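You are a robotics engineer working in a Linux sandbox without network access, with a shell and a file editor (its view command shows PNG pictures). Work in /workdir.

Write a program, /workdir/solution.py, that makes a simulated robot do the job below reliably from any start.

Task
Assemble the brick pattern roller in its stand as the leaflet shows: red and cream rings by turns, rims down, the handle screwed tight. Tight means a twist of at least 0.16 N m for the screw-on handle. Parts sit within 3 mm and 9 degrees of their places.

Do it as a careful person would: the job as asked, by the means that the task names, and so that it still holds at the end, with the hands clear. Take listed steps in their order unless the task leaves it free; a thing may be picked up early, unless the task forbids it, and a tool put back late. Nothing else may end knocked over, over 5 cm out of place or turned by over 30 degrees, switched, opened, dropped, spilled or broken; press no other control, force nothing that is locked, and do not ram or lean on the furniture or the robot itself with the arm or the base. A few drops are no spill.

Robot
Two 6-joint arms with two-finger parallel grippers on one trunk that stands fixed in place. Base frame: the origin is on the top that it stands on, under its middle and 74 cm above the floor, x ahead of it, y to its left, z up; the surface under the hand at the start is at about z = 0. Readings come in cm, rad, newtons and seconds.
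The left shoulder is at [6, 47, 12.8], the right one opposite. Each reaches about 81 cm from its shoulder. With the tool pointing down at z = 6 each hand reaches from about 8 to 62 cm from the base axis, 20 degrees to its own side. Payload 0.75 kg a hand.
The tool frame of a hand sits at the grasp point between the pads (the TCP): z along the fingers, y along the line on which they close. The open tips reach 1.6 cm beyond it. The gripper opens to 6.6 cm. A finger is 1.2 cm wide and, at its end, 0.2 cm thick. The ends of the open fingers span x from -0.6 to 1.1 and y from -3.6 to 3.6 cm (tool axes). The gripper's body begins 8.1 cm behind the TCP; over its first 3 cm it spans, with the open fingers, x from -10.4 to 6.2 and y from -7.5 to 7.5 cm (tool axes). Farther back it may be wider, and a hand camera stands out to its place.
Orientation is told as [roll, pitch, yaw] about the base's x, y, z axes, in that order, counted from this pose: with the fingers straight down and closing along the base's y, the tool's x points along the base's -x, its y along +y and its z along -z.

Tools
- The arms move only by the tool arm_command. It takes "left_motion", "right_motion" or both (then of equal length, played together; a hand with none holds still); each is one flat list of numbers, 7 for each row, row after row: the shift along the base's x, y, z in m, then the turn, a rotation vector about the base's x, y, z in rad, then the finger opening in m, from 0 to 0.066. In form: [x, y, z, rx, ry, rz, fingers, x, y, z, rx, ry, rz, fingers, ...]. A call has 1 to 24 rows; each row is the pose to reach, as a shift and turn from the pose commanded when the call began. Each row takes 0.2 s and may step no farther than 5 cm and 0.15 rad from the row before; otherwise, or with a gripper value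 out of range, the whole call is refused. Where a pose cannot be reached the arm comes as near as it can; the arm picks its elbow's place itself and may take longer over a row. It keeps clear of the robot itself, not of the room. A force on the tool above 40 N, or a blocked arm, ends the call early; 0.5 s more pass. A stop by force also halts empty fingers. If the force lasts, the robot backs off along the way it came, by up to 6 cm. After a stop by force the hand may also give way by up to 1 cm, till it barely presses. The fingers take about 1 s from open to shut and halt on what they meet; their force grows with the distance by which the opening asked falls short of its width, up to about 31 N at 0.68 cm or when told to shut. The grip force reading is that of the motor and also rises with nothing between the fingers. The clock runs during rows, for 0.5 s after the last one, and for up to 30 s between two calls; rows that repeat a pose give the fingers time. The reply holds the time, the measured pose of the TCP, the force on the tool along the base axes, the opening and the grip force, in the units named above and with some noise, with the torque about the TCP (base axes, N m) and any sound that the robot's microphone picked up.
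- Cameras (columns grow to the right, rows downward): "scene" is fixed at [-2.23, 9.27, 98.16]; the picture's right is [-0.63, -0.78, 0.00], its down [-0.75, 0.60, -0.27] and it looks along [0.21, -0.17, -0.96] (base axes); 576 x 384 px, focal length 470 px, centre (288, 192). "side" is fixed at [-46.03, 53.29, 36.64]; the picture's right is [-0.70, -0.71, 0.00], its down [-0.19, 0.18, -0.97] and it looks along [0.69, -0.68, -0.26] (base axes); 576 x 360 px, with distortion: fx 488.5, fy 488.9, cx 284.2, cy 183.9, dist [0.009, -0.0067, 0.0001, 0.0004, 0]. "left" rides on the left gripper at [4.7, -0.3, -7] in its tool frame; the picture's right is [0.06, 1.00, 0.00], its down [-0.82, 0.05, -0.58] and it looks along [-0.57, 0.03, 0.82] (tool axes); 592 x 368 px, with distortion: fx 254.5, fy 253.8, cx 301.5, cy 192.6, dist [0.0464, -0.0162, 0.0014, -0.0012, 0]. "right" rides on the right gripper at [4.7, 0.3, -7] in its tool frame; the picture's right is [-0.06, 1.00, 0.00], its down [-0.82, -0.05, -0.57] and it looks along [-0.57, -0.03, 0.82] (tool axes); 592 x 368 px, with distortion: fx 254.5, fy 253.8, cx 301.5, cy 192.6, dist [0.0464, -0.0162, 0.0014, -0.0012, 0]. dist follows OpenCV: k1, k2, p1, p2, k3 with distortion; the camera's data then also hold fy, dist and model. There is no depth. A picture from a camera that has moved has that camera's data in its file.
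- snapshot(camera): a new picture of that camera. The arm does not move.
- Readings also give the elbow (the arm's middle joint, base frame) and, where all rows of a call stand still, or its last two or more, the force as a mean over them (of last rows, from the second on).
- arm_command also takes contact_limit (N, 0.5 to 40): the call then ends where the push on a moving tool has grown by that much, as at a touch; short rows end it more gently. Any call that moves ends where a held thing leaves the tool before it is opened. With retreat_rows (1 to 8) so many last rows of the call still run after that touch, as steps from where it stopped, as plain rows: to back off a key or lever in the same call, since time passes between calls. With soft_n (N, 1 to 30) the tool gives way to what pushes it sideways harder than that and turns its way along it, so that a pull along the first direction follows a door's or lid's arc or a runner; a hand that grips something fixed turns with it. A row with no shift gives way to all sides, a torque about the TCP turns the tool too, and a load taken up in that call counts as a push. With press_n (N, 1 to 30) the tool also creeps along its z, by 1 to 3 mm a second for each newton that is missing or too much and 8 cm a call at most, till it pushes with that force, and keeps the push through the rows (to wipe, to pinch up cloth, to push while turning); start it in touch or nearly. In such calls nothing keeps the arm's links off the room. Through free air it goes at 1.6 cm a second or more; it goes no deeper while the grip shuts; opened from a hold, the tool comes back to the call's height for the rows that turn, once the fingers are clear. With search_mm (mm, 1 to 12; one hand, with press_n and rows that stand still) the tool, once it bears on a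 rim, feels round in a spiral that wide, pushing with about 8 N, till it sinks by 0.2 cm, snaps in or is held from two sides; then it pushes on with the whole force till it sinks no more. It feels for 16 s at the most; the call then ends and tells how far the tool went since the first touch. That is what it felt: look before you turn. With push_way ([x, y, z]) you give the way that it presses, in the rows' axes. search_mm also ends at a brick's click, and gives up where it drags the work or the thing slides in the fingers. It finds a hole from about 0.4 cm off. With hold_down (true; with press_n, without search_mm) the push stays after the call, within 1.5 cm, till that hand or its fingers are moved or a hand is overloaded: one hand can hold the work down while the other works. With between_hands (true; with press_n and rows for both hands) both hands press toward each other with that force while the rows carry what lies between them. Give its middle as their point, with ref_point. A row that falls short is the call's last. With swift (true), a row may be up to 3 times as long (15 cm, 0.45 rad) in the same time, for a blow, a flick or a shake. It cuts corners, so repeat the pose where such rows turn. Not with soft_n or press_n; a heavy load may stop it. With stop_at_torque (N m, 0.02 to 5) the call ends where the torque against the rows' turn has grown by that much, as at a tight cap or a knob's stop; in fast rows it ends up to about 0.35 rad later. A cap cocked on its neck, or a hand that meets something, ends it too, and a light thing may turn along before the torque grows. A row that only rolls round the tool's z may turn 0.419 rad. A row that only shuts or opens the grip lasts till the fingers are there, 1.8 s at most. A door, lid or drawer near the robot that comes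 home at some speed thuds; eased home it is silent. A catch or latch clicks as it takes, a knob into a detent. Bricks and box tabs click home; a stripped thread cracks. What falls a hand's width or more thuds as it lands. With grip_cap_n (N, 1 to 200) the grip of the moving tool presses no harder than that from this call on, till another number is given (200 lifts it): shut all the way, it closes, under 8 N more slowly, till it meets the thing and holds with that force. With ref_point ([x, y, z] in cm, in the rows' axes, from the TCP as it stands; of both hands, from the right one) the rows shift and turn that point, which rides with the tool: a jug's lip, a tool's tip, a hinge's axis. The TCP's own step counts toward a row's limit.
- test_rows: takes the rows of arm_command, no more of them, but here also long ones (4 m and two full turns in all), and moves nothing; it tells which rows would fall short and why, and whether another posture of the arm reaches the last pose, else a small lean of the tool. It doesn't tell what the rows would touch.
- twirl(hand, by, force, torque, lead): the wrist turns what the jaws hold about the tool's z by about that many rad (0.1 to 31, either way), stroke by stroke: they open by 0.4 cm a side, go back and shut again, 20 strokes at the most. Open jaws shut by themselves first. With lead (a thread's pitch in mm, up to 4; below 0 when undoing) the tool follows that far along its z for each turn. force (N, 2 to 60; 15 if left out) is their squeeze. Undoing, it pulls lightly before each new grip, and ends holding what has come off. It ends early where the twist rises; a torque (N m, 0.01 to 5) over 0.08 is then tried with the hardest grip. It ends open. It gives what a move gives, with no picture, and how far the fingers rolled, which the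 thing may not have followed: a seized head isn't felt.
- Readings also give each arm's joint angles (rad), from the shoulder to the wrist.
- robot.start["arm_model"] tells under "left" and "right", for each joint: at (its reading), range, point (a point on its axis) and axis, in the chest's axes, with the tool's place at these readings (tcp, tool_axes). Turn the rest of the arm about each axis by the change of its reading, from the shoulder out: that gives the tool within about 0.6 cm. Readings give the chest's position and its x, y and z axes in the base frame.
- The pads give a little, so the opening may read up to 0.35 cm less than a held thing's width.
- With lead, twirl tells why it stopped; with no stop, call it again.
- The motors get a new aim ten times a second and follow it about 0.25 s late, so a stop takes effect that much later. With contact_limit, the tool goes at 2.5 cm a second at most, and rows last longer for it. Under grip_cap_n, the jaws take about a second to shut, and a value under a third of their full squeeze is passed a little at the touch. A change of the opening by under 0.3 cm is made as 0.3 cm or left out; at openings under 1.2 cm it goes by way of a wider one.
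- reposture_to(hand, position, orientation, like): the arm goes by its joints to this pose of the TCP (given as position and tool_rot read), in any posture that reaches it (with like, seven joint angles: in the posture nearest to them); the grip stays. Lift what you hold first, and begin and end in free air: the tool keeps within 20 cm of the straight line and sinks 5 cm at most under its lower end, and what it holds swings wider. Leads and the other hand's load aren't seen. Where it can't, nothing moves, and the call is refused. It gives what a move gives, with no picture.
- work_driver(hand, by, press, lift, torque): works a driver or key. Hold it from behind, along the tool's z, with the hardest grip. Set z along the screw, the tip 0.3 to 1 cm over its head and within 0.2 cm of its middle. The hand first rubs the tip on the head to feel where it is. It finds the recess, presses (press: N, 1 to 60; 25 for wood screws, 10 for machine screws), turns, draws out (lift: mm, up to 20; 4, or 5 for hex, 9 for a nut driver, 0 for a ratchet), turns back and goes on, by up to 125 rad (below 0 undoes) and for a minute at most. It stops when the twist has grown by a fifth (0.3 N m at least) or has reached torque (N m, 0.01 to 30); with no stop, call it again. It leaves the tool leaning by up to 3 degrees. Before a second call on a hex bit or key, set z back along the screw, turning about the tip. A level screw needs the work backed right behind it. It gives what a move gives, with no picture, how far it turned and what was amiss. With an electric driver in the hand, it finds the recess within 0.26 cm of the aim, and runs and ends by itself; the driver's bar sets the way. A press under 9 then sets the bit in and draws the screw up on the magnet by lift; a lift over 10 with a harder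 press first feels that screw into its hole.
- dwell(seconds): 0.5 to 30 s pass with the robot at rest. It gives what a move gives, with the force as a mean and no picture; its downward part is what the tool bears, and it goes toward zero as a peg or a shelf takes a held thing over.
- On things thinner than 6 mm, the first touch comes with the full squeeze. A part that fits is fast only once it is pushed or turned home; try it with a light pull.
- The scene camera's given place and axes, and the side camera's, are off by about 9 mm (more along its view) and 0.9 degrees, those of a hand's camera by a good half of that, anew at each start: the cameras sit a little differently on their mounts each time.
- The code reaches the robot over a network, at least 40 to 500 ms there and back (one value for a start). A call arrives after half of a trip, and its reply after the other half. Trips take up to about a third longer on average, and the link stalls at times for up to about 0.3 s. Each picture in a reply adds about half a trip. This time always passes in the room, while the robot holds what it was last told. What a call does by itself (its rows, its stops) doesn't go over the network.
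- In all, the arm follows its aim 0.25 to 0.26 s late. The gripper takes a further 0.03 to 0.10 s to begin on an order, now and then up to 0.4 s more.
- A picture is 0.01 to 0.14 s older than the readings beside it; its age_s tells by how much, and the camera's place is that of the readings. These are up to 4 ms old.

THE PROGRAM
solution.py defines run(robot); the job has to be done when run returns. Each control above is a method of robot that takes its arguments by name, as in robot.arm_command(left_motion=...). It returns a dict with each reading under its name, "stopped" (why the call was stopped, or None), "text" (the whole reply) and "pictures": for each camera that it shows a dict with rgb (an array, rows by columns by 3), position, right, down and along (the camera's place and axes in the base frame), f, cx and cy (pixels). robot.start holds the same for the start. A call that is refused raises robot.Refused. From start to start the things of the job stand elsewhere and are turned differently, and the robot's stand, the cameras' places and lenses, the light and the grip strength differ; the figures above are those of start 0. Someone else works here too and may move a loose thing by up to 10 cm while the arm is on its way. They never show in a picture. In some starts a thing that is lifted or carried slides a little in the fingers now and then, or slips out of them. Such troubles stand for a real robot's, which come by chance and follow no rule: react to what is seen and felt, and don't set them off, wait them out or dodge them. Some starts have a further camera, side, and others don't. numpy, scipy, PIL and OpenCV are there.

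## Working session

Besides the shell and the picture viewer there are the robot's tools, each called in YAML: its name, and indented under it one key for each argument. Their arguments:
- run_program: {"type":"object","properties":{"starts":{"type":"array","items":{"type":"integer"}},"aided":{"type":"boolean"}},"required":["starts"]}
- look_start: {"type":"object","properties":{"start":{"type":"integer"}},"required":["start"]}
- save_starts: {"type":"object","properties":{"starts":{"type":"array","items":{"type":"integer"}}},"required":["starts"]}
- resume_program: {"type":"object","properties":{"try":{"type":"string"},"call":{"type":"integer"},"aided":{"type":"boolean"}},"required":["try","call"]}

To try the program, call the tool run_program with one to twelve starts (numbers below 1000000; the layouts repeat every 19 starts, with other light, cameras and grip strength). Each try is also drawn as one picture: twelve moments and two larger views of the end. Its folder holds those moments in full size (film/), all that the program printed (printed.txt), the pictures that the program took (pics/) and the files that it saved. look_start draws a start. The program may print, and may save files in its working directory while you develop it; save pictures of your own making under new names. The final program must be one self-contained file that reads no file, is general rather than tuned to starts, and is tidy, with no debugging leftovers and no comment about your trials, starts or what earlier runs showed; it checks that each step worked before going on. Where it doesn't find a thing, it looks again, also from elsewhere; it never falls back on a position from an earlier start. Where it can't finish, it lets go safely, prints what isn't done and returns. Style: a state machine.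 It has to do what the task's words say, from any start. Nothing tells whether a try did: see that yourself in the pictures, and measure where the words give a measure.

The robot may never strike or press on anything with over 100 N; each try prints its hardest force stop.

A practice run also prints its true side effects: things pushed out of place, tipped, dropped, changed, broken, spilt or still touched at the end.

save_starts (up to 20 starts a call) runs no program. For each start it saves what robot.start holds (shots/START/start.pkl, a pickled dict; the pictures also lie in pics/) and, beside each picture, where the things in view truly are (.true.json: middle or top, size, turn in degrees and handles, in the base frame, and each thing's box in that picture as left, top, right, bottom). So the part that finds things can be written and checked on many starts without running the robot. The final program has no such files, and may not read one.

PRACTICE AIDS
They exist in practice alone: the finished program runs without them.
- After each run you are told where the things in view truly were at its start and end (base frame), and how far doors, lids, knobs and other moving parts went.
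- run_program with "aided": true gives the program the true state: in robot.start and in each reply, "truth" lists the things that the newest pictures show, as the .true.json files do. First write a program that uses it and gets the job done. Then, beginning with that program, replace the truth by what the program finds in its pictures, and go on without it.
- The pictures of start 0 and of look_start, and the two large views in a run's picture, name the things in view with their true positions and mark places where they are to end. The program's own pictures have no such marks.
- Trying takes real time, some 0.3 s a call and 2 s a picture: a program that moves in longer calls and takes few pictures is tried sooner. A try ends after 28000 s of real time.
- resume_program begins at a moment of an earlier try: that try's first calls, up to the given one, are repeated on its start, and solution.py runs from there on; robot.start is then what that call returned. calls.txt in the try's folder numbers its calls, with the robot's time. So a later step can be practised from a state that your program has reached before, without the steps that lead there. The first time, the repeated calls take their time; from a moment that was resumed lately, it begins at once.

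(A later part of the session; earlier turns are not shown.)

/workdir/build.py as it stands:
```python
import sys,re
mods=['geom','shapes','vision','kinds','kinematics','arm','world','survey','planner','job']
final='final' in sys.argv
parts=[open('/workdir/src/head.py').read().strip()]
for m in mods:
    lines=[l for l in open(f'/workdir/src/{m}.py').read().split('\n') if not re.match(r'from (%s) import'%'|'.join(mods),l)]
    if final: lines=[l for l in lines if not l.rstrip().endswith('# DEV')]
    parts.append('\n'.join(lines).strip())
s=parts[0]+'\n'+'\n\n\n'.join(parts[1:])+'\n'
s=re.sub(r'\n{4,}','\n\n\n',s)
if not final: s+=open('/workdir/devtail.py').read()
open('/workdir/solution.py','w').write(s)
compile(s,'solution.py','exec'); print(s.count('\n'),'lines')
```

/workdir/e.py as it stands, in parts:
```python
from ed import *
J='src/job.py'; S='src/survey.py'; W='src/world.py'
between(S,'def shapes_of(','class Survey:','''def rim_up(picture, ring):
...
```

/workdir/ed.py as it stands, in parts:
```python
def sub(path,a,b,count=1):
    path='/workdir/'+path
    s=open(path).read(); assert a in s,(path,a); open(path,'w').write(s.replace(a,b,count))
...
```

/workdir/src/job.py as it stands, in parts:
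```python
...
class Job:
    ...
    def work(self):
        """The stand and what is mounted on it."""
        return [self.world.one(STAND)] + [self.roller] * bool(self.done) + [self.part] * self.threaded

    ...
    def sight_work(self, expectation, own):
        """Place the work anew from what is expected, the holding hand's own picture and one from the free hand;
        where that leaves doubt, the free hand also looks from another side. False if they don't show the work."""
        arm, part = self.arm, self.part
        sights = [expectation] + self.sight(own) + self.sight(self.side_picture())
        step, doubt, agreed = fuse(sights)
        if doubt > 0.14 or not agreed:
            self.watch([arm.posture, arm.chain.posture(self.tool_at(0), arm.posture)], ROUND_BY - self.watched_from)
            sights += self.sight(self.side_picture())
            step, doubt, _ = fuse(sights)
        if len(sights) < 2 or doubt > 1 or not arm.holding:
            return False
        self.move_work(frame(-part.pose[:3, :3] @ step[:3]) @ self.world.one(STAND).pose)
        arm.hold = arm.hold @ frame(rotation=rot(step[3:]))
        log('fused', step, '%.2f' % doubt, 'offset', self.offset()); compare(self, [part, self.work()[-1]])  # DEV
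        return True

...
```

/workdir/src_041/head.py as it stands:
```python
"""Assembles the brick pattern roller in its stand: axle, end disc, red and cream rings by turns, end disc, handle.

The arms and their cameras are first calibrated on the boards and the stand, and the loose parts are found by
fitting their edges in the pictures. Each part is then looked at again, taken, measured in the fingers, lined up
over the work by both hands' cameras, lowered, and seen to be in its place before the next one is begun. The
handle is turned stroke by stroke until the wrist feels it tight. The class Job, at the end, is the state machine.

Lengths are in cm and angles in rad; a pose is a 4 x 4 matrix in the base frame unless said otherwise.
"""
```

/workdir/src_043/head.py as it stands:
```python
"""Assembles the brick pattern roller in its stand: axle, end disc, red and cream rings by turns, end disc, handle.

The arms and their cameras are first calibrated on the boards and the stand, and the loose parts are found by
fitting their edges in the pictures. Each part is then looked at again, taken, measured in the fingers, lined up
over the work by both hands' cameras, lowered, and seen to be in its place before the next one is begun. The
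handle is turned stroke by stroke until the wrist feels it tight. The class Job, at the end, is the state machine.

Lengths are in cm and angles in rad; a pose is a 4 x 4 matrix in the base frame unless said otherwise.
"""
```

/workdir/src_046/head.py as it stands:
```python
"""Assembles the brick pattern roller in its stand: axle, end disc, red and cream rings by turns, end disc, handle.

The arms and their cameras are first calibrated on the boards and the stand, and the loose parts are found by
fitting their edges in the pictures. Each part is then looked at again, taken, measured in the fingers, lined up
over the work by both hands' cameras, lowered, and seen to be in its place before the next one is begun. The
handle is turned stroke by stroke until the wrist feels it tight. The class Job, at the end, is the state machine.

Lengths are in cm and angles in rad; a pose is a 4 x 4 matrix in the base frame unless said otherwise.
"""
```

```bash
cd /workdir; grep -E "plan |fused|lower|TROUBLE|in hand|sight [0-9]|misfits|spots|slid" runs/048_start5004/log.txt | cut -c1-200 | sed -n 1,110p
```

```text
149 plan axle 4.6 right lean 25 [ 37.138 -24.499   0.461] [ 0.774 -0.221  2.047 -0.272  0.94   0.635]
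180 in hand 0.77 [ 0.009  0.012 -0.066 -0.001  0.005 -0.01 ] width 1.34
180 TROUBLE the axle can't be put on as it is held -> set_down
180 spots 4268 80 [(10.92731081663172, 361), (10.982523920492177, 457), (11.256987432204989, 349)] [[  0.      0.      1.   ] [ 34.    -30.446   0.15 ]]
198 in hand 0.74 [-0.     0.036  0.004  0.003 -0.001 -0.008] width 1.34
203 plan axle 4.3 right lean 25 [ 34.    -30.446   0.15 ] [ 0.539 -0.446  2.246 -0.008  0.905  0.02 ]
210 in hand 0.75 [-0.014  0.011 -0.087 -0.002  0.004 -0.012] width 1.34
218 in hand 0.75 [-0.004 -0.002  0.01  -0.    -0.001 -0.011] width 1.34
218   sight 0.73 0.75 [-0.014 -0.017 -0.096  0.005  0.015  0.002] [0.173 0.064 0.336 0.013 0.016 0.017]
218   sight 0.69 0.77 [ 0.267  0.202  0.402 -0.002  0.019 -0.017] [0.465 0.108 0.286 0.013 0.018 0.019]
218   misfits [ 5.575 24.268 22.377 20.274]
218 fused [-0.139  0.057  0.114  0.001  0.014 -0.007] 0.09 offset [-0.219  0.124  5.668  0.009  0.023 -0.008]
226 in hand 0.73 [ 0.005  0.008 -0.01  -0.    -0.014 -0.013] width 1.34
226   sight 0.71 0.73 [ 0.06   0.017 -0.261  0.006  0.008  0.009] [0.167 0.058 0.33  0.013 0.015 0.017]
226   sight 0.70 0.75 [ 0.182  0.149 -0.223 -0.006  0.011  0.011] [0.471 0.111 0.275 0.013 0.017 0.019]
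226   misfits [ 7.956 22.203 26.178 21.035]
226 fused [ 0.055  0.064 -0.218 -0.     0.013  0.007] 0.07 offset [-0.199  0.185  4.387 -0.    -0.001  0.011]
228 STATE lower call 112 done 0
229   lower 2.9 [-0.161 -0.047  3.142 -0.003 -0.004 -0.008] [2.7, 3.0, 6.6]
230   lower 2.4 [ 0.109 -0.06   3.095 -0.004 -0.015 -0.001] [1.0, 2.4, 10.5]
231 TROUBLE the axle did not go on -> carry
234 in hand 0.71 [-0.084  0.076 -0.147  0.005 -0.015  0.005] width 1.34
234   sight 0.77 0.76 [ 0.086  0.102 -0.136  0.01   0.037 -0.003] [0.157 0.074 0.334 0.013 0.015 0.017]
234   sight 0.69 0.73 [0.246 0.098 0.846 0.001 0.026 0.013] [0.44  0.081 0.344 0.014 0.019 0.021]
234   misfits [11.386 26.121 25.692 21.629]
234 fused [-0.174  0.086  0.408  0.006  0.027  0.001] 0.08 offset [-0.277  0.074  6.477  0.009  0.011  0.011]
240 in hand 0.71 [-0.188  0.027  0.113 -0.002 -0.007 -0.018] width 1.34
240   sight 0.79 0.70 [ 0.417 -0.04  -0.427 -0.012 -0.003  0.019] [0.158 0.059 0.329 0.013 0.015 0.017]
240   sight 0.68 0.70 [ 0.479  0.082  0.338 -0.004  0.015  0.027] [0.437 0.091 0.384 0.014 0.017 0.021]
240   misfits [ 6.01  24.164 22.176 22.172]
240 fused [ 0.189  0.002  0.005 -0.005  0.005  0.024] 0.07 offset [-0.134 -0.073  4.658 -0.008 -0.004 -0.002]
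247 STATE lower call 133 done 0
248   lower 2.9 [ 0.357 -0.126  3.481  0.001 -0.016 -0.007] [1.5, 4.5, 10.3]
250 TROUBLE the axle did not go on -> carry
255 in hand 0.68 [-0.358  0.01   0.026  0.006  0.023 -0.027] width 1.34
255   sight 0.78 0.68 [-0.212 -0.045 -0.275  0.013  0.025  0.005] [0.172 0.132 0.323 0.016 0.015 0.018]
255   sight 0.70 0.80 [ 0.633 -0.022  0.212  0.003 -0.013 -0.005] [0.465 0.074 0.284 0.013 0.018 0.028]
255   misfits [11.761 25.871 20.989 26.434]
255 fused [-0.163 -0.001 -0.209  0.005  0.006  0.003] 0.10 offset [-0.363 -0.194  6.56   0.005  0.021 -0.03 ]
262 in hand 0.69 [-0.183  0.026  0.124 -0.004  0.012 -0.014] width 1.34
262   sight 0.78 0.58 [-0.011 -0.024  0.247 -0.003  0.032  0.004] [0.163 0.069 0.325 0.013 0.015 0.018]
262   sight 0.71 0.81 [ 0.494 -0.101 -0.305 -0.01   0.006  0.   ] [0.468 0.069 0.294 0.013 0.017 0.028]
262   misfits [14.118 25.718 27.355 25.728]
262 fused [ 0.29  -0.064 -0.328 -0.004  0.01  -0.002] 0.07 offset [-0.245 -0.584  4.426 -0.007  0.02   0.006]
264 STATE lower call 149 done 0
265   lower 2.9 [-0.185 -0.284  3.161  0.    -0.006  0.003] [0.9, 0.8, 5.1]
266   lower 2.4 [ 0.217 -0.303  3.133 -0.005 -0.018 -0.001] [2.9, 5.2, 11.8]
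267 TROUBLE the axle did not go on -> carry
269 in hand 0.72 [-0.308  0.023  0.03   0.006  0.017 -0.016] width 1.34
269   sight 0.83 0.65 [ 0.086 -0.05  -0.256 -0.005 -0.026  0.015] [0.187 0.094 0.325 0.014 0.016 0.018]
269   sight 0.67 0.76 [ 0.244  0.123  0.062 -0.004  0.002  0.004] [0.457 0.079 0.262 0.013 0.017 0.027]
269   misfits [ 4.599 23.706 20.685 21.228]
269 fused [ 0.036  0.049 -0.073 -0.007 -0.013  0.012] 0.10 offset [-0.244  0.041  6.064 -0.003  0.005  0.016]
277 in hand 0.74 [ 0.003 -0.007 -0.006  0.006  0.012 -0.019] width 1.34
277   sight 0.78 0.74 [ 0.077 -0.005 -0.163  0.002  0.007  0.01 ] [0.171 0.068 0.317 0.013 0.015 0.017]
277   sight 0.71 0.79 [ 0.284  0.041  0.14  -0.004  0.008  0.019] [0.453 0.083 0.289 0.013 0.017 0.027]
277   misfits [ 2.107 20.73  21.376 21.277]
277 fused [ 0.016  0.009 -0.03  -0.002  0.001  0.013] 0.07 offset [-0.063  0.073  4.452  0.006  0.011 -0.003]
285 STATE lower call 172 done 0
286   lower 2.9 [-0.009  0.101  3.091  0.001 -0.004  0.003] [1.4, 1.5, 3.3]
287   lower 2.4 [ 0.351  0.101  2.928  0.002 -0.017 -0.002] [2.6, 3.3, 10.0]
288   lower 1.8 [ 0.879  0.007  2.86  -0.007 -0.032 -0.   ] [-0.2, -0.3, 13.6]
289 TROUBLE the axle did not go on -> carry
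291 in hand 0.65 [-0.42   0.024 -0.157  0.004  0.031 -0.027] width 1.34
291   sight 0.82 0.72 [-0.533 -0.07   0.529 -0.001  0.007 -0.001] [0.236 0.228 0.345 0.021 0.024 0.021]
291   sight 0.66 0.69 [ 0.003  0.071  0.44  -0.001  0.013  0.037] [0.449 0.081 0.258 0.013 0.018 0.021]
291   misfits [11.148 24.556 25.168 27.119]
291 fused [-0.296  0.022  0.246 -0.003  0.007  0.013] 0.13 offset [-0.725  0.078  6.534 -0.001  0.039 -0.004]
299 in hand 0.72 [-0.393  0.031  0.19   0.006  0.038 -0.018] width 1.34
299   sight 0.83 0.73 [-0.083 -0.148 -0.015 -0.004  0.007  0.003] [0.217 0.204 0.327 0.021 0.024 0.021]
299   sight 0.69 0.79 [ 0.418 -0.077 -0.016 -0.006  0.017  0.018] [0.433 0.075 0.29  0.013 0.016 0.025]
299   misfits [14.478 21.761 26.956 31.123]
299 fused [ 0.204 -0.088 -0.195 -0.007 -0.004  0.005] 0.09 offset [0.029 0.192 4.514 0.001 0.034 0.002]
307 STATE lower call 196 done 0
308   lower 2.9 [-0.028  0.22   3.028  0.001 -0.002  0.   ] [0.7, 1.0, 6.1]
309   lower 2.4 [ 0.257  0.011  2.957 -0.001 -0.013 -0.008] [1.8, 3.8, 9.7]
310 TROUBLE the axle did not go on -> carry
313 in hand 0.70 [-0.132 -0.002  0.057  0.006  0.006 -0.014] width 1.34
313   sight 0.79 0.71 [-0.076 -0.131 -0.01  -0.004 -0.003  0.005] [0.344 0.263 0.439 0.022 0.024 0.021]
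313   sight 0.71 0.58 [-0.163  0.225  0.419  0.005  0.008  0.005] [0.446 0.113 0.193 0.013 0.016 0.02 ]
313   misfits [11.779 23.817 28.338 20.347]
313 fused [-0.347  0.149  0.273 -0.004 -0.002  0.003] 0.14 offset [-0.454  0.057  6.665 -0.002  0.004  0.001]
321 in hand 0.75 [-0.187 -0.004 -0.064  0.004  0.035 -0.011] width 1.34
321   sight 0.83 0.75 [ 0.027 -0.178 -0.118 -0.003  0.005  0.002] [0.218 0.207 0.322 0.021 0.024 0.021]
321   sight 0.68 0.74 [ 0.716  0.204  0.261 -0.003  0.001  0.006] [0.436 0.11  0.239 0.013 0.016 0.018]
321   misfits [12.356 24.87  25.268 27.034]
321 fused [ 0.097  0.031 -0.059 -0.009 -0.008 -0.001] 0.09 offset [-0.174  0.018  4.4   -0.01   0.028 -0.001]
323 STATE lower call 213 done 0
324   lower 2.9 [-0.028  0.099  2.911  0.    -0.003 -0.003] [0.5, 1.5, 3.1]
325   lower 2.4 [-0.085  0.178  2.26   0.004  0.    -0.004] [0.7, 1.5, 3.5]
326   lower 1.8 [ 0.006  0.157  1.74   0.008  0.    -0.006] [-0.3, 1.2, 3.6]
326   lower 1.2 [ 0.018  0.201  1.227  0.011  0.002 -0.006] [0.5, 0.3, 2.8]
327   lower 0.0 [ 0.01   0.202 -0.003  0.01   0.001 -0.006] [0.4, -0.4, 4.9]
```

```bash
cd /workdir; cat > /tmp/e3.py <<'EOF'
from ed import *
sub('src/job.py', '''        where that leaves doubt, the free hand also looks from another side. False if they don't show the work."""''',
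'''        where that leaves doubt, or after setbacks, it also looks from another side. False if they don't show the work."""''')
sub('src/job.py', '''        if doubt > 0.14 or not agreed:
''', '''        if doubt > 0.14 or not agreed or len(self.setbacks) > 1:
''')
EOF
python /tmp/e3.py; python build.py
cat > stunt.py <<'EOF'
_seen = set()
def stunts(job, state):
    if state == 'carry' and job.done == 9 and job.done not in _seen:
        _seen.add(job.done); job.setbacks += ['pretended'] * 6
EOF
```

```text
2087 lines
```

run_program:
  starts: [3014,5004,5002,5011,5013,5015]

```text
start 3014: the program ran to its end; ended at 876 s after 636 calls; force stops 0; side effects: none; picture: runs/049_start3014/film.png
truly, at the start (base frame, cm): roller stand middle [23.0, -9.5, 2.5], turned -80.0 degrees; roller axle middle [43.8, -29.1, 5.5], turned 177.0 degrees; end disc middle [16.5, -24.0, 1.3], turned -90.0 degrees; red pattern ring middle [16.0, 16.0, 1.4], turned -90.0 degrees; cream pattern ring middle [24.5, 7.0, 1.4], turned -90.0 degrees; red pattern ring middle [15.0, 9.1, 1.4], turned 134.0 degrees; cream pattern ring middle [32.4, 18.0, 1.4], turned -59.0 degrees; red pattern ring middle [24.5, 16.0, 1.4], turned -90.0 degrees; cream pattern ring middle [35.6, 9.1, 1.4], turned 65.0 degrees; end disc middle [30.5, -24.0, 1.3], turned -90.0 degrees; screw-on handle middle [16.5, -33.0, 3.6], turned -90.0 degrees; ring parts board middle [24.5, 11.5, 0.4], turned -90.0 degrees; roller leaflet middle [52.4, -7.9, 13.3], turned -86.0 degrees; axle parts board middle [24.5, -28.5, 1.9], turned -90.0 degrees; grey trial tile middle [56.0, -46.5, 0.4], turned -99.0 degrees
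truly, at the end (base frame, cm): roller stand middle [23.0, -9.5, 2.5], turned -80.0 degrees; roller axle middle [23.0, -9.5, 9.1], turned -82.0 degrees; end disc middle [23.0, -9.5, 15.1], turned -176.0 degrees; red pattern ring middle [23.0, -9.5, 10.8], turned -84.0 degrees; cream pattern ring middle [23.0, -9.5, 14.1], turned -175.0 degrees; red pattern ring middle [23.0, -9.5, 13.0], turned -175.0 degrees; cream pattern ring middle [23.0, -9.5, 9.7], turned 6.0 degrees; red pattern ring middle [23.0, -9.5, 8.6], turned -83.0 degrees; cream pattern ring middle [23.0, -9.5, 11.9], turned 96.0 degrees; end disc middle [23.0, -9.5, 7.6], turned 7.0 degrees; screw-on handle middle [23.0, -9.5, 18.3], turned -20.0 degrees; axle parts board middle [24.5, -28.5, 1.9], turned -90.0 degrees; sealed plaster tub middle [53.5, 51.5, 6.4], turned -75.0 degrees; ring parts board middle [24.5, 11.5, 0.4], turned -90.0 degrees; grey trial tile middle [56.0, -46.5, 0.4], turned -99.0 degrees
Setback: the handle can't be put on as it is held.
The roller is assembled, and its handle is tightened to 0.30 N m.

start 5004: the program ran to its end; ended at 942 s after 643 calls; force stops 0; side effects: none; picture: runs/049_start5004/film.png
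truly, at the start (base frame, cm): roller stand middle [22.2, 3.0, 2.5], turned -83.0 degrees; roller axle middle [37.1, -24.8, 8.1], turned 13.0 degrees; end disc middle [16.5, -14.0, 1.3], turned -90.0 degrees; red pattern ring middle [12.8, 26.6, 1.4], turned -137.0 degrees; cream pattern ring middle [25.4, 19.1, 1.4], turned -122.0 degrees; red pattern ring middle [16.0, 17.0, 1.4], turned -90.0 degrees; cream pattern ring middle [37.9, 31.1, 1.1], turned -84.0 degrees; red pattern ring middle [23.0, 29.2, 1.4], turned -34.0 degrees; cream pattern ring middle [33.0, 17.0, 1.4], turned -90.0 degrees; end disc middle [30.5, -14.0, 1.3], turned -90.0 degrees; screw-on handle middle [16.5, -23.0, 3.6], turned -90.0 degrees; ring parts board middle [24.5, 21.5, 0.4], turned -90.0 degrees; axle parts board middle [24.5, -18.5, 1.9], turned -90.0 degrees; roller leaflet middle [52.1, -2.4, 13.3], turned -90.0 degrees; sealed plaster tub middle [53.5, 61.5, 6.4], turned -75.0 degrees
truly, at the end (base frame, cm): roller stand middle [22.2, 3.0, 2.5], turned -83.0 degrees; roller axle middle [22.2, 3.0, 9.1], turned 94.0 degrees; end disc middle [22.2, 3.0, 7.7], turned -86.0 degrees; red pattern ring middle [22.2, 3.0, 8.6], turned 4.0 degrees; cream pattern ring middle [22.2, 3.0, 14.1], turned -88.0 degrees; red pattern ring middle [22.2, 3.0, 13.0], turned -87.0 degrees; cream pattern ring middle [22.2, 3.0, 9.7], turned 94.0 degrees; red pattern ring middle [22.2, 3.0, 10.8], turned 4.0 degrees; cream pattern ring middle [22.2, 3.0, 11.9], turned -177.0 degrees; end disc middle [22.2, 3.0, 15.1], turned -89.0 degrees; screw-on handle middle [22.2, 3.0, 18.3], turned 33.0 degrees; ring parts board middle [24.5, 21.5, 0.4], turned -90.0 degrees; axle parts board middle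 [24.5, -18.5, 1.9], turned -90.0 degrees; sealed plaster tub middle [53.5, 61.5, 6.4], turned -75.0 degrees; grey trial tile middle [56.0, -36.5, 0.4], turned -99.0 degrees; red trial tile middle [56.0, -53.5, 0.4], turned -84.0 degrees
Setback: the handle can't be put on as it is held.
The roller is assembled, and its handle is tightened to 0.36 N m.

start 5002: the program ran to its end; ended at 1404 s after 806 calls; force stops 0; side effects: none; picture: runs/049_start5002/film.png
truly, at the start (base frame, cm): roller stand middle [22.1, -2.8, 2.5], turned -96.0 degrees; roller axle middle [43.6, -17.9, 5.8], turned 0.0 degrees; end disc middle [16.5, -19.0, 1.3], turned -90.0 degrees; red pattern ring middle [16.4, 19.3, 1.4], turned -109.0 degrees; cream pattern ring middle [24.5, 12.0, 1.4], turned -90.0 degrees; red pattern ring middle [16.0, 12.0, 1.4], turned -90.0 degrees; cream pattern ring middle [34.3, 22.8, 1.4], turned -139.0 degrees; red pattern ring middle [25.1, 26.2, 1.3], turned 141.0 degrees; cream pattern ring middle [33.0, 12.0, 1.4], turned -90.0 degrees; end disc middle [30.5, -19.0, 1.3], turned -90.0 degrees; screw-on handle middle [16.5, -28.0, 3.6], turned -90.0 degrees; ring parts board middle [24.5, 16.5, 0.4], turned -90.0 degrees; axle parts board middle [24.5, -23.5, 1.9], turned -90.0 degrees; roller leaflet middle [53.5, -5.8, 13.3], turned -91.0 degrees; grey trial tile middle [56.0, -41.5, 0.4], turned -99.0 degrees
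truly, at the end (base frame, cm): roller stand middle [22.1, -2.8, 2.5], turned -96.0 degrees; roller axle middle [22.1, -2.8, 9.1], turned 172.0 degrees; end disc middle [22.1, -2.8, 15.1], turned 168.0 degrees; red pattern ring middle [22.1, -2.8, 13.0], turned -101.0 degrees; cream pattern ring middle [22.1, -2.8, 14.1], turned -101.0 degrees; red pattern ring middle [22.1, -2.8, 10.8], turned -100.0 degrees; cream pattern ring middle [22.1, -2.8, 9.7], turned 171.0 degrees; red pattern ring middle [22.1, -2.8, 8.6], turned -99.0 degrees; cream pattern ring middle [22.1, -2.8, 11.9], turned 170.0 degrees; end disc middle [22.1, -2.8, 7.6], turned -98.0 degrees; screw-on handle middle [22.1, -2.8, 18.3], turned -47.0 degrees; axle parts board middle [24.5, -23.5, 1.9], turned -90.0 degrees; sealed plaster tub middle [53.5, 56.5, 6.4], turned -75.0 degrees; ring parts board middle [24.6, 16.5, 0.4], turned -90.0 degrees; grey trial tile middle [56.0, -41.5, 0.4], turned -99.0 degrees; red trial tile middle [56.0, -58.5, 0.4], turned -84.0 degrees
Setback: the handle can't be put on as it is held.
Setback: the handle slipped out of the fingers.
Setback: the handle is not to be seen on the work.
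Setback: no handle is within sight and reach.
The roller is assembled, and its handle is tightened to 0.33 N m.

start 5011: the program ran to its end; ended at 1307 s after 785 calls; force stops 0; side effects: none; picture: runs/049_start5011/film.png
truly, at the start (base frame, cm): roller stand middle [16.1, -3.0, 2.5], turned -99.0 degrees; roller axle middle [24.9, -27.9, 8.3], turned -88.0 degrees; end disc middle [10.6, -19.8, 1.3], turned -88.0 degrees; red pattern ring middle [13.6, 20.6, 1.4], turned -77.0 degrees; cream pattern ring middle [19.8, 13.2, 1.4], turned -92.0 degrees; red pattern ring middle [11.3, 13.6, 1.4], turned -92.0 degrees; cream pattern ring middle [28.6, 21.9, 1.4], turned -92.0 degrees; red pattern ring middle [20.6, 20.0, 1.4], turned -178.0 degrees; cream pattern ring middle [32.7, 14.0, 1.4], turned 65.0 degrees; end disc middle [32.5, -23.5, 1.1], turned -83.0 degrees; screw-on handle middle [10.9, -28.8, 3.6], turned -88.0 degrees; roller leaflet middle [47.5, -4.1, 13.3], turned -89.0 degrees; axle parts board middle [18.8, -24.1, 1.9], turned -88.0 degrees; ring parts board middle [19.9, 17.7, 0.4], turned -92.0 degrees; grey trial tile middle [51.0, -41.5, 0.4], turned -99.0 degrees
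truly, at the end (base frame, cm): roller stand middle [16.1, -3.0, 2.5], turned -99.0 degrees; roller axle middle [16.1, -3.0, 9.1], turned -11.0 degrees; end disc middle [16.1, -3.0, 15.1], turned -105.0 degrees; red pattern ring middle [16.1, -3.0, 13.0], turned -13.0 degrees; cream pattern ring middle [16.1, -3.0, 11.9], turned -14.0 degrees; red pattern ring middle [16.1, -3.0, 8.6], turned -102.0 degrees; cream pattern ring middle [16.1, -3.0, 14.1], turned -14.0 degrees; red pattern ring middle [16.1, -3.0, 10.8], turned 167.0 degrees; cream pattern ring middle [16.0, -3.1, 9.7], turned 167.0 degrees; end disc middle [16.1, -3.0, 7.6], turned 78.0 degrees; screw-on handle middle [16.1, -3.0, 18.3], turned 69.0 degrees; axle parts board middle [18.7, -24.1, 1.9], turned -88.0 degrees; sealed plaster tub middle [48.5, 56.5, 6.4], turned -75.0 degrees; ring parts board middle [19.9, 17.7, 0.4], turned -92.0 degrees; grey trial tile middle [51.0, -41.5, 0.4], turned -99.0 degrees; red trial tile middle [51.0, -58.5, 0.4], turned -84.0 degrees
Setback: the axle did not go on.
Setback: the axle did not go on.
Setback: the cream ring is not as it was seen.
Setback: the handle can't be put on as it is held.
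The roller is assembled, and its handle is tightened to 0.34 N m.

start 5013: the program ran to its end; ended at 951 s after 672 calls; force stops 0; side effects: none; picture: runs/049_start5013/film.png
truly, at the start (base frame, cm): roller stand middle [15.6, 2.0, 2.5], turned -83.0 degrees; roller axle middle [32.9, -38.9, 1.3], turned 2.0 degrees; end disc middle [11.5, -14.0, 1.3], turned -90.0 degrees; red pattern ring middle [11.0, 26.0, 1.4], turned -90.0 degrees; cream pattern ring middle [21.2, 16.9, 1.4], turned 8.0 degrees; red pattern ring middle [9.4, 19.1, 1.4], turned -141.0 degrees; cream pattern ring middle [29.6, 26.5, 1.4], turned 24.0 degrees; red pattern ring middle [18.8, 28.5, 1.4], turned 17.0 degrees; cream pattern ring middle [31.4, 18.5, 1.4], turned 166.0 degrees; end disc middle [25.5, -14.0, 1.3], turned -90.0 degrees; screw-on handle middle [11.5, -23.0, 3.6], turned -90.0 degrees; roller leaflet middle [46.5, 6.8, 13.3], turned -93.0 degrees; ring parts board middle [19.5, 21.5, 0.4], turned -90.0 degrees; axle parts board middle [19.5, -18.5, 1.9], turned -90.0 degrees; grey trial tile middle [51.0, -36.5, 0.4], turned -99.0 degrees; sealed plaster tub middle [48.5, 61.5, 6.4], turned -75.0 degrees
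truly, at the end (base frame, cm): roller stand middle [15.6, 2.0, 2.5], turned -83.0 degrees; roller axle middle [15.6, 2.0, 9.1], turned -175.0 degrees; end disc middle [15.6, 2.0, 15.1], turned -89.0 degrees; red pattern ring middle [15.6, 2.0, 13.0], turned -88.0 degrees; cream pattern ring middle [15.6, 2.0, 11.9], turned 2.0 degrees; red pattern ring middle [15.6, 2.0, 10.8], turned -177.0 degrees; cream pattern ring middle [15.6, 2.0, 9.7], turned 3.0 degrees; red pattern ring middle [15.6, 2.0, 8.6], turned 3.0 degrees; cream pattern ring middle [15.6, 2.0, 14.1], turned -179.0 degrees; end disc middle [15.6, 2.0, 7.6], turned -176.0 degrees; screw-on handle middle [15.6, 2.0, 18.3], turned -124.0 degrees; ring parts board middle [19.5, 21.5, 0.4], turned -90.0 degrees; axle parts board middle [19.5, -18.5, 1.9], turned -90.0 degrees; sealed plaster tub middle [48.5, 61.5, 6.4], turned -75.0 degrees; grey trial tile middle [51.0, -36.5, 0.4], turned -99.0 degrees; red trial tile middle [51.0, -53.5, 0.4], turned -84.0 degrees
Setback: the handle can't be put on as it is held.
The roller is assembled, and its handle is tightened to 0.32 N m.

start 5015: the program ran to its end; ended at 960 s after 695 calls; force stops 0; side effects: none; picture: runs/049_start5015/film.png
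truly, at the start (base frame, cm): roller stand middle [16.7, 2.2, 2.5], turned -89.0 degrees; roller axle middle [25.5, -22.5, 8.3], turned -90.0 degrees; end disc middle [33.3, -13.3, 1.1], turned 0.0 degrees; red pattern ring middle [7.4, 25.9, 1.4], turned -180.0 degrees; cream pattern ring middle [23.0, 20.3, 1.4], turned -40.0 degrees; red pattern ring middle [11.0, 17.0, 1.4], turned -90.0 degrees; cream pattern ring middle [27.0, 31.3, 1.3], turned 71.0 degrees; red pattern ring middle [19.3, 28.8, 1.4], turned 72.0 degrees; cream pattern ring middle [32.4, 16.9, 1.4], turned 176.0 degrees; end disc middle [25.5, -14.0, 1.3], turned -90.0 degrees; screw-on handle middle [11.5, -23.0, 3.6], turned -90.0 degrees; ring parts board middle [19.5, 21.5, 0.4], turned -90.0 degrees; roller leaflet middle [47.9, 0.0, 13.3], turned -88.0 degrees; axle parts board middle [19.5, -18.5, 1.9], turned -90.0 degrees; sealed plaster tub middle [48.5, 61.5, 6.4], turned -75.0 degrees
truly, at the end (base frame, cm): roller stand middle [16.7, 2.2, 2.5], turned -89.0 degrees; roller axle middle [16.7, 2.2, 9.1], turned -1.0 degrees; end disc middle [16.7, 2.2, 7.7], turned 89.0 degrees; red pattern ring middle [16.7, 2.2, 10.8], turned 178.0 degrees; cream pattern ring middle [16.7, 2.2, 14.1], turned -94.0 degrees; red pattern ring middle [16.7, 2.2, 13.0], turned -93.0 degrees; cream pattern ring middle [16.7, 2.2, 9.7], turned 178.0 degrees; red pattern ring middle [16.7, 2.2, 8.6], turned 89.0 degrees; cream pattern ring middle [16.7, 2.2, 11.9], turned -93.0 degrees; end disc middle [16.7, 2.2, 15.1], turned -94.0 degrees; screw-on handle middle [16.7, 2.2, 18.3], turned 110.0 degrees; ring parts board middle [19.5, 21.5, 0.4], turned -90.0 degrees; axle parts board middle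 [19.4, -18.5, 1.9], turned -90.0 degrees; sealed plaster tub middle [48.5, 61.5, 6.4], turned -75.0 degrees; grey trial tile middle [51.0, -36.5, 0.4], turned -99.0 degrees; red trial tile middle [51.0, -53.5, 0.4], turned -84.0 degrees
Setback: the handle can't be put on as it is held.
The roller is assembled, and its handle is tightened to 0.35 N m.
```

```bash
cd /workdir; grep -h "pull " runs/049_*/log.txt | cut -c1-90; grep -E "TROUBLE|plan handle|slid|STATE|TEXT|check handle" runs/049_start5002/log.txt | awk '/done 9/{f=1} f' | cut -c1-220 | head -60; grep -h "slid?" runs/04[789]_*/log.txt | cut -c1-120 | sort -k3 -n | head -30
```

```text
532   pull 0.50 0.52 [0.493 0.491 0.446 0.606 0.613] [1.1, 1.9, -9.5]
689   pull 0.52 0.10 [0.663 0.665 0.66  0.653 0.641] [-0.5, 1.1, -6.9]
986   pull 0.65 0.47 [0.577 0.604 0.61  0.621 0.619] [0.8, 2.4, -12.6]
582   pull 0.66 0.67 [0.584 0.577 0.678 0.702 0.705] [0.0, -0.3, -10.3]
855   pull 0.72 0.54 [0.526 0.524 0.525 0.673 0.666] [-0.8, -3.1, -9.2]
545   pull 0.55 0.44 [0.503 0.261 0.706 0.71  0.706] [-0.3, -1.0, -8.1]
566   pull 0.50 0.24 [0.707 0.707 0.712 0.708 0.706] [-6.7, 15.4, -9.3]
595 STATE choose call 371 done 9
595 STATE pick call 371 done 9
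595 plan handle 2.8 right lean 10 [ 16.021 -28.047   0.829] [ 0.974 -0.529  2.488  0.117  1.036 -0.65 ]
611 STATE inspect call 380 done 9
611 STATE carry call 381 done 9
611 TROUBLE the handle can't be put on as it is held -> set_down
611 STATE set_down call 381 done 9
626 STATE choose call 386 done 9
626 STATE pick call 386 done 9
626 plan handle 2.6 right lean 10 [ 18.    -27.437   0.95 ] [ 1.015 -0.488  2.456  0.007  1.    -0.036]
639 STATE inspect call 394 done 9
639 STATE carry call 395 done 9
648 STATE insert call 397 done 9
667 slid? 0.64 0.65 [-0.028  0.006  0.066 -0.016 -0.009 -0.007]
682 STATE start_thread call 420 done 9
695   TEXT arm_command heard: thud / stopped in row 2 (right hand): the held thing left the tool; the commanded pose is now the measured one
699 TROUBLE the handle slipped out of the fingers -> check
699 STATE check call 431 done 9
702 check handle 0.71 0.42 0.37 [0.003 0.001 0.823] tilt 0.6
714 check handle 0.68 0.50 0.47 [ 0.006 -0.002  0.199] tilt 1.3
714 TROUBLE the handle is not to be seen on the work -> look_round
714 STATE look_round call 437 done 9
808 STATE choose call 481 done 9
808 TROUBLE no handle is within sight and reach -> look_round
808 STATE look_round call 481 done 9
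902 STATE choose call 523 done 9
902 STATE pick call 523 done 9
902 plan handle 12.5 right lean 75 [38.6   -9.023  1.42 ] [ 1.074  0.491  1.414 -0.309  1.208  1.682]
932 STATE inspect call 537 done 9
932 STATE carry call 538 done 9
947 STATE insert call 541 done 9
977 STATE start_thread call 563 done 9
991 STATE check call 575 done 9
993 check handle 0.61 1.23 0.98 [-0.018 -0.001  0.662] tilt 1.0
993 STATE take_handle call 577 done 9
993 plan handle 2.1 right lean 0 [21.616 -2.793 16.415] [ 1.239  0.465  0.783  0.     1.894 -0.78 ]
1022 STATE screw call 591 done 9
1389 STATE check call 802 done 9
1394 check handle 0.66 1.25 1.25 [-0.015  0.003  0.027] tilt 1.1
1394 STATE finish call 804 done 9
182 slid? 0.56 0.45 [ 0.294  0.13  -0.257  0.015 -0.025 -0.127]
203 slid? 0.59 0.59 [-0.318 -0.044  0.048 -0.003  0.026 -0.012]
747 slid? 0.60 0.59 [-0.005 -0.019  0.007  0.015 -0.008  0.044]
181 slid? 0.62 0.62 [-0.297 -0.022  0.028  0.011  0.013  0.009]
522 slid? 0.62 0.62 [-0.014  0.017 -0.014 -0.004  0.     0.028]
624 slid? 0.62 0.63 [-0.031  0.004 -0.035  0.004  0.02   0.006]
163 slid? 0.63 0.55 [ 0.329  0.017 -0.426 -0.    -0.056  0.022]
842 slid? 0.63 0.64 [ 0.038  0.001  0.011  0.002 -0.031  0.021]
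115 slid? 0.64 0.71 [-0.149 -0.706 -0.003  0.012 -0.047  0.011]
191 slid? 0.64 0.65 [-0.3    0.055 -0.347  0.004  0.008 -0.034]
667 slid? 0.64 0.65 [-0.028  0.006  0.066 -0.016 -0.009 -0.007]
102 slid? 0.65 0.65 [ 0.41   0.062  0.353  0.011 -0.019 -0.006]
140 slid? 0.65 0.64 [-0.073 -0.031 -0.215 -0.002  0.003 -0.002]
188 slid? 0.65 0.65 [-0.001 -0.001  0.07   0.004 -0.014  0.006]
815 slid? 0.65 0.66 [-0.005  0.001  0.043  0.028 -0.     0.   ]
```

View /workdir/runs/049_start5002/film.png

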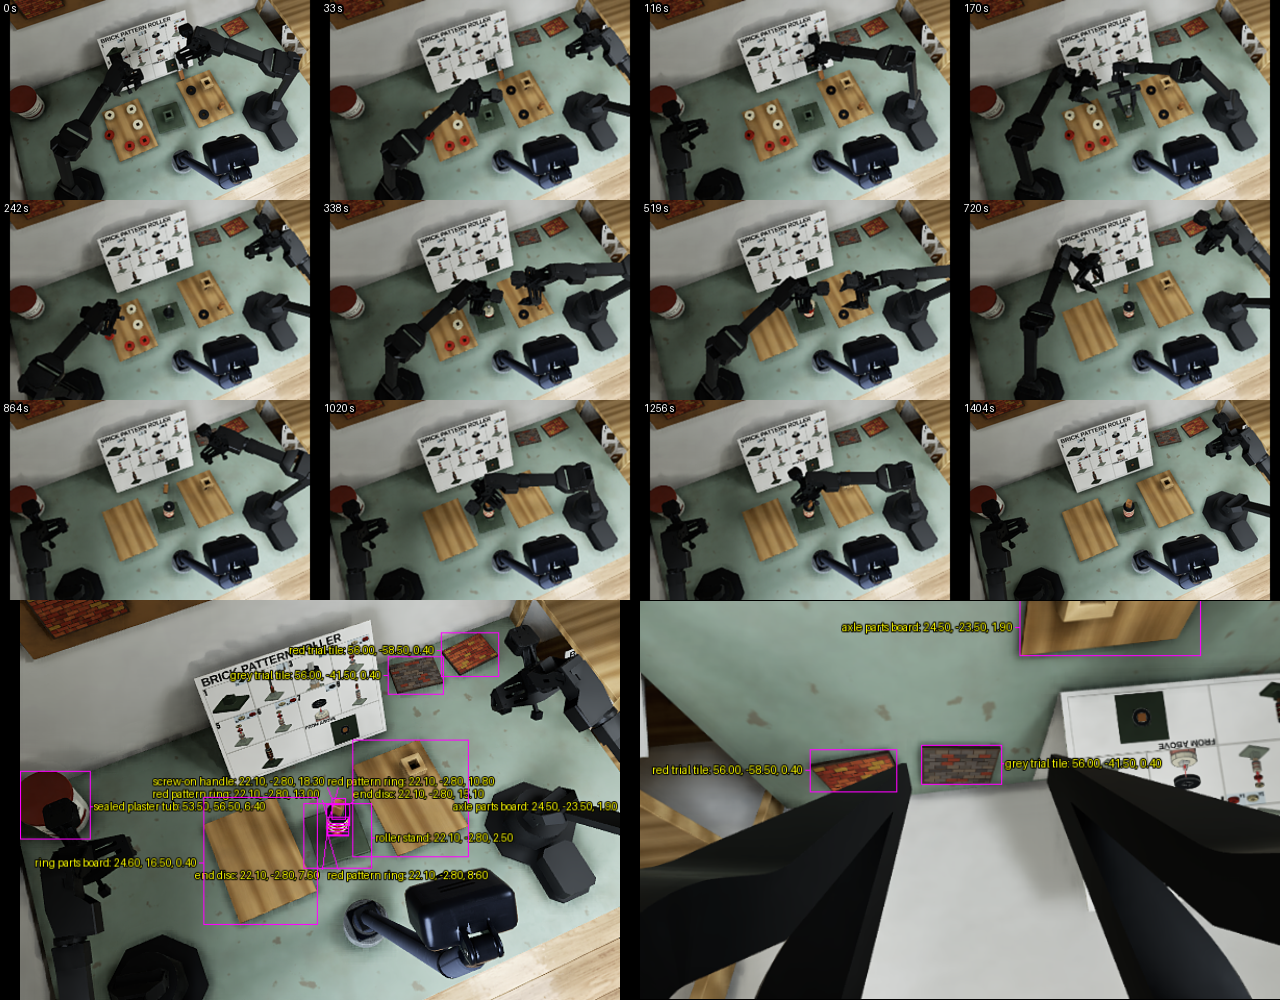

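```bash
cd /workdir; awk '/STATE start_thread call 420/{f=1} /STATE check call 431/{f=0} f' runs/049_start5002/log.txt | cut -c1-220; grep -E "fused|in hand" runs/049_start5002/log.txt | awk '$1>630 && $1<690' | cut -c1-200; sed -n 420,434p runs/049_start5002/calls.txt | cut -c1-200
```

```text
682 STATE start_thread call 420 done 9
683     miss right [-1.  1. -7.  2.  5.  2.] lead [  1. -27.  12.  -2. -11.  -1.]
683   lower 0.9 [ 0.023 -0.12   1.054  0.    -0.002 -0.002] [5.3, 15.6, 5.9]
684     miss right [ -1. -15.  -7.   2.   2.   1.] lead [  1. -27.  12.  -2. -11.  -1.]
684   lower 0.1 [ 0.036 -0.169  0.985 -0.02  -0.007 -0.001] [6.2, 12.7, 11.0]
687     miss right [ -4. -22.   2.  -2.  -3.  -9.] lead [  0. -27.  12.  -2. -11.   0.]
687   work 0.66 [-0.454 -0.13   0.127 -0.007  0.015 -0.005]
689     miss right [-0. -1.  8.  0. -4. -4.] lead [  0. -27. -10.  -2.   0.   0.]
689   pull 0.52 0.10 [0.663 0.665 0.66  0.653 0.641] [-0.5, 1.1, -6.9]
690     miss right [-0. -5.  6. -0. -4. -3.] lead [  0. -27.  12.  -2. -11.   0.]
694     miss right [ 9. -1. -5. 10. -1. 10.] lead [  1.  -5. -10.   8.   0.  -1.]
695   TEXT arm_command heard: thud / stopped in row 2 (right hand): the held thing left the tool; the commanded pose is now the measured one
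699     miss right [  3.  -5.  24.   5. -14.  -5.] lead [  1.  -5. -10.   8.   0.   0.]
699 TROUBLE the handle slipped out of the fingers -> check
639 in hand 0.71 [-0.091  0.04   0.235 -0.001 -0.014  0.051] width 2.1
648 in hand 0.70 [ 0.009  0.013  0.028  0.014 -0.027 -0.061] width 2.1
657 fused [ 0.008  0.157  0.315 -0.006  0.005  0.009] 0.06 offset [ 0.018 -0.004  4.144  0.005 -0.021 -0.109]
667 in hand 0.64 [-0.027  0.006  0.062 -0.015 -0.008 -0.006] width 2.1
673 fused [-0.005 -0.027  0.01   0.001 -0.006 -0.017] 0.06 offset [ 0.035  0.058  2.059 -0.01  -0.015  0.032]
420 682.1 s arm_command
421 683.1 s arm_command
422 684.2 s arm_command
423 686.8 s arm_command
424 687.2 s snapshot
425 688.8 s arm_command
426 689.1 s snapshot
427 690.5 s arm_command
428 693.6 s arm_command
429 695.4 s arm_command
430 697.1 s arm_command
431 698.6 s arm_command
432 701.5 s arm_command
433 701.9 s snapshot
434 707.1 s arm_command
```

```bash
cd /workdir; mv stunt.py stunt_handle_off.py; ls resume.txt patch.py 2>&1; cp -r src src_049; python build.py final; python lint.py; cat lint.py | head -30; grep -nE "open\(|import |DEV|log\(|truth|start [0-9]|run [0-9]" solution.py; awk 'length>125' solution.py | wc -l; cp solution.py final_050.py
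```

```text
ls: cannot access 'resume.txt': No such file or directory
ls: cannot access 'patch.py': No such file or directory
1942 lines
outline 619 {'_eye'}
attrs never read set()
import ast,re
s=open('/workdir/solution.py').read()
t=ast.parse(s)
for f in ast.walk(t):
    if isinstance(f,ast.FunctionDef):
        loads={n.id for n in ast.walk(f) if isinstance(n,ast.Name) and isinstance(n.ctx,ast.Load)}
        stores={n.id for n in ast.walk(f) if isinstance(n,ast.Name) and isinstance(n.ctx,ast.Store)}
        args={a.arg for a in f.args.args+f.args.kwonlyargs}
        un=(stores|args)-loads-{'_','self'}
        if un: print(f.name,f.lineno,un)
attrs_store={n.attr for n in ast.walk(t) if isinstance(n,ast.Attribute) and isinstance(n.ctx,ast.Store)}
attrs_load={n.attr for n in ast.walk(t) if isinstance(n,ast.Attribute) and isinstance(n.ctx,ast.Load)}
print('attrs never read',attrs_store-attrs_load)
for i,l in enumerate(s.split('\n'),1):
    if len(l)>128: print(i,len(l))
10:import itertools
11:import re
12:from collections import namedtuple
14:import cv2
15:import numpy as np
16:from scipy.optimize import least_squares
17:from scipy.spatial.transform import Rotation
275:        red, green, blue = np.moveaxis(np.log(cv2.GaussianBlur(rgb, (0, 0), 0.9) + 6), 2, 0)
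0
```

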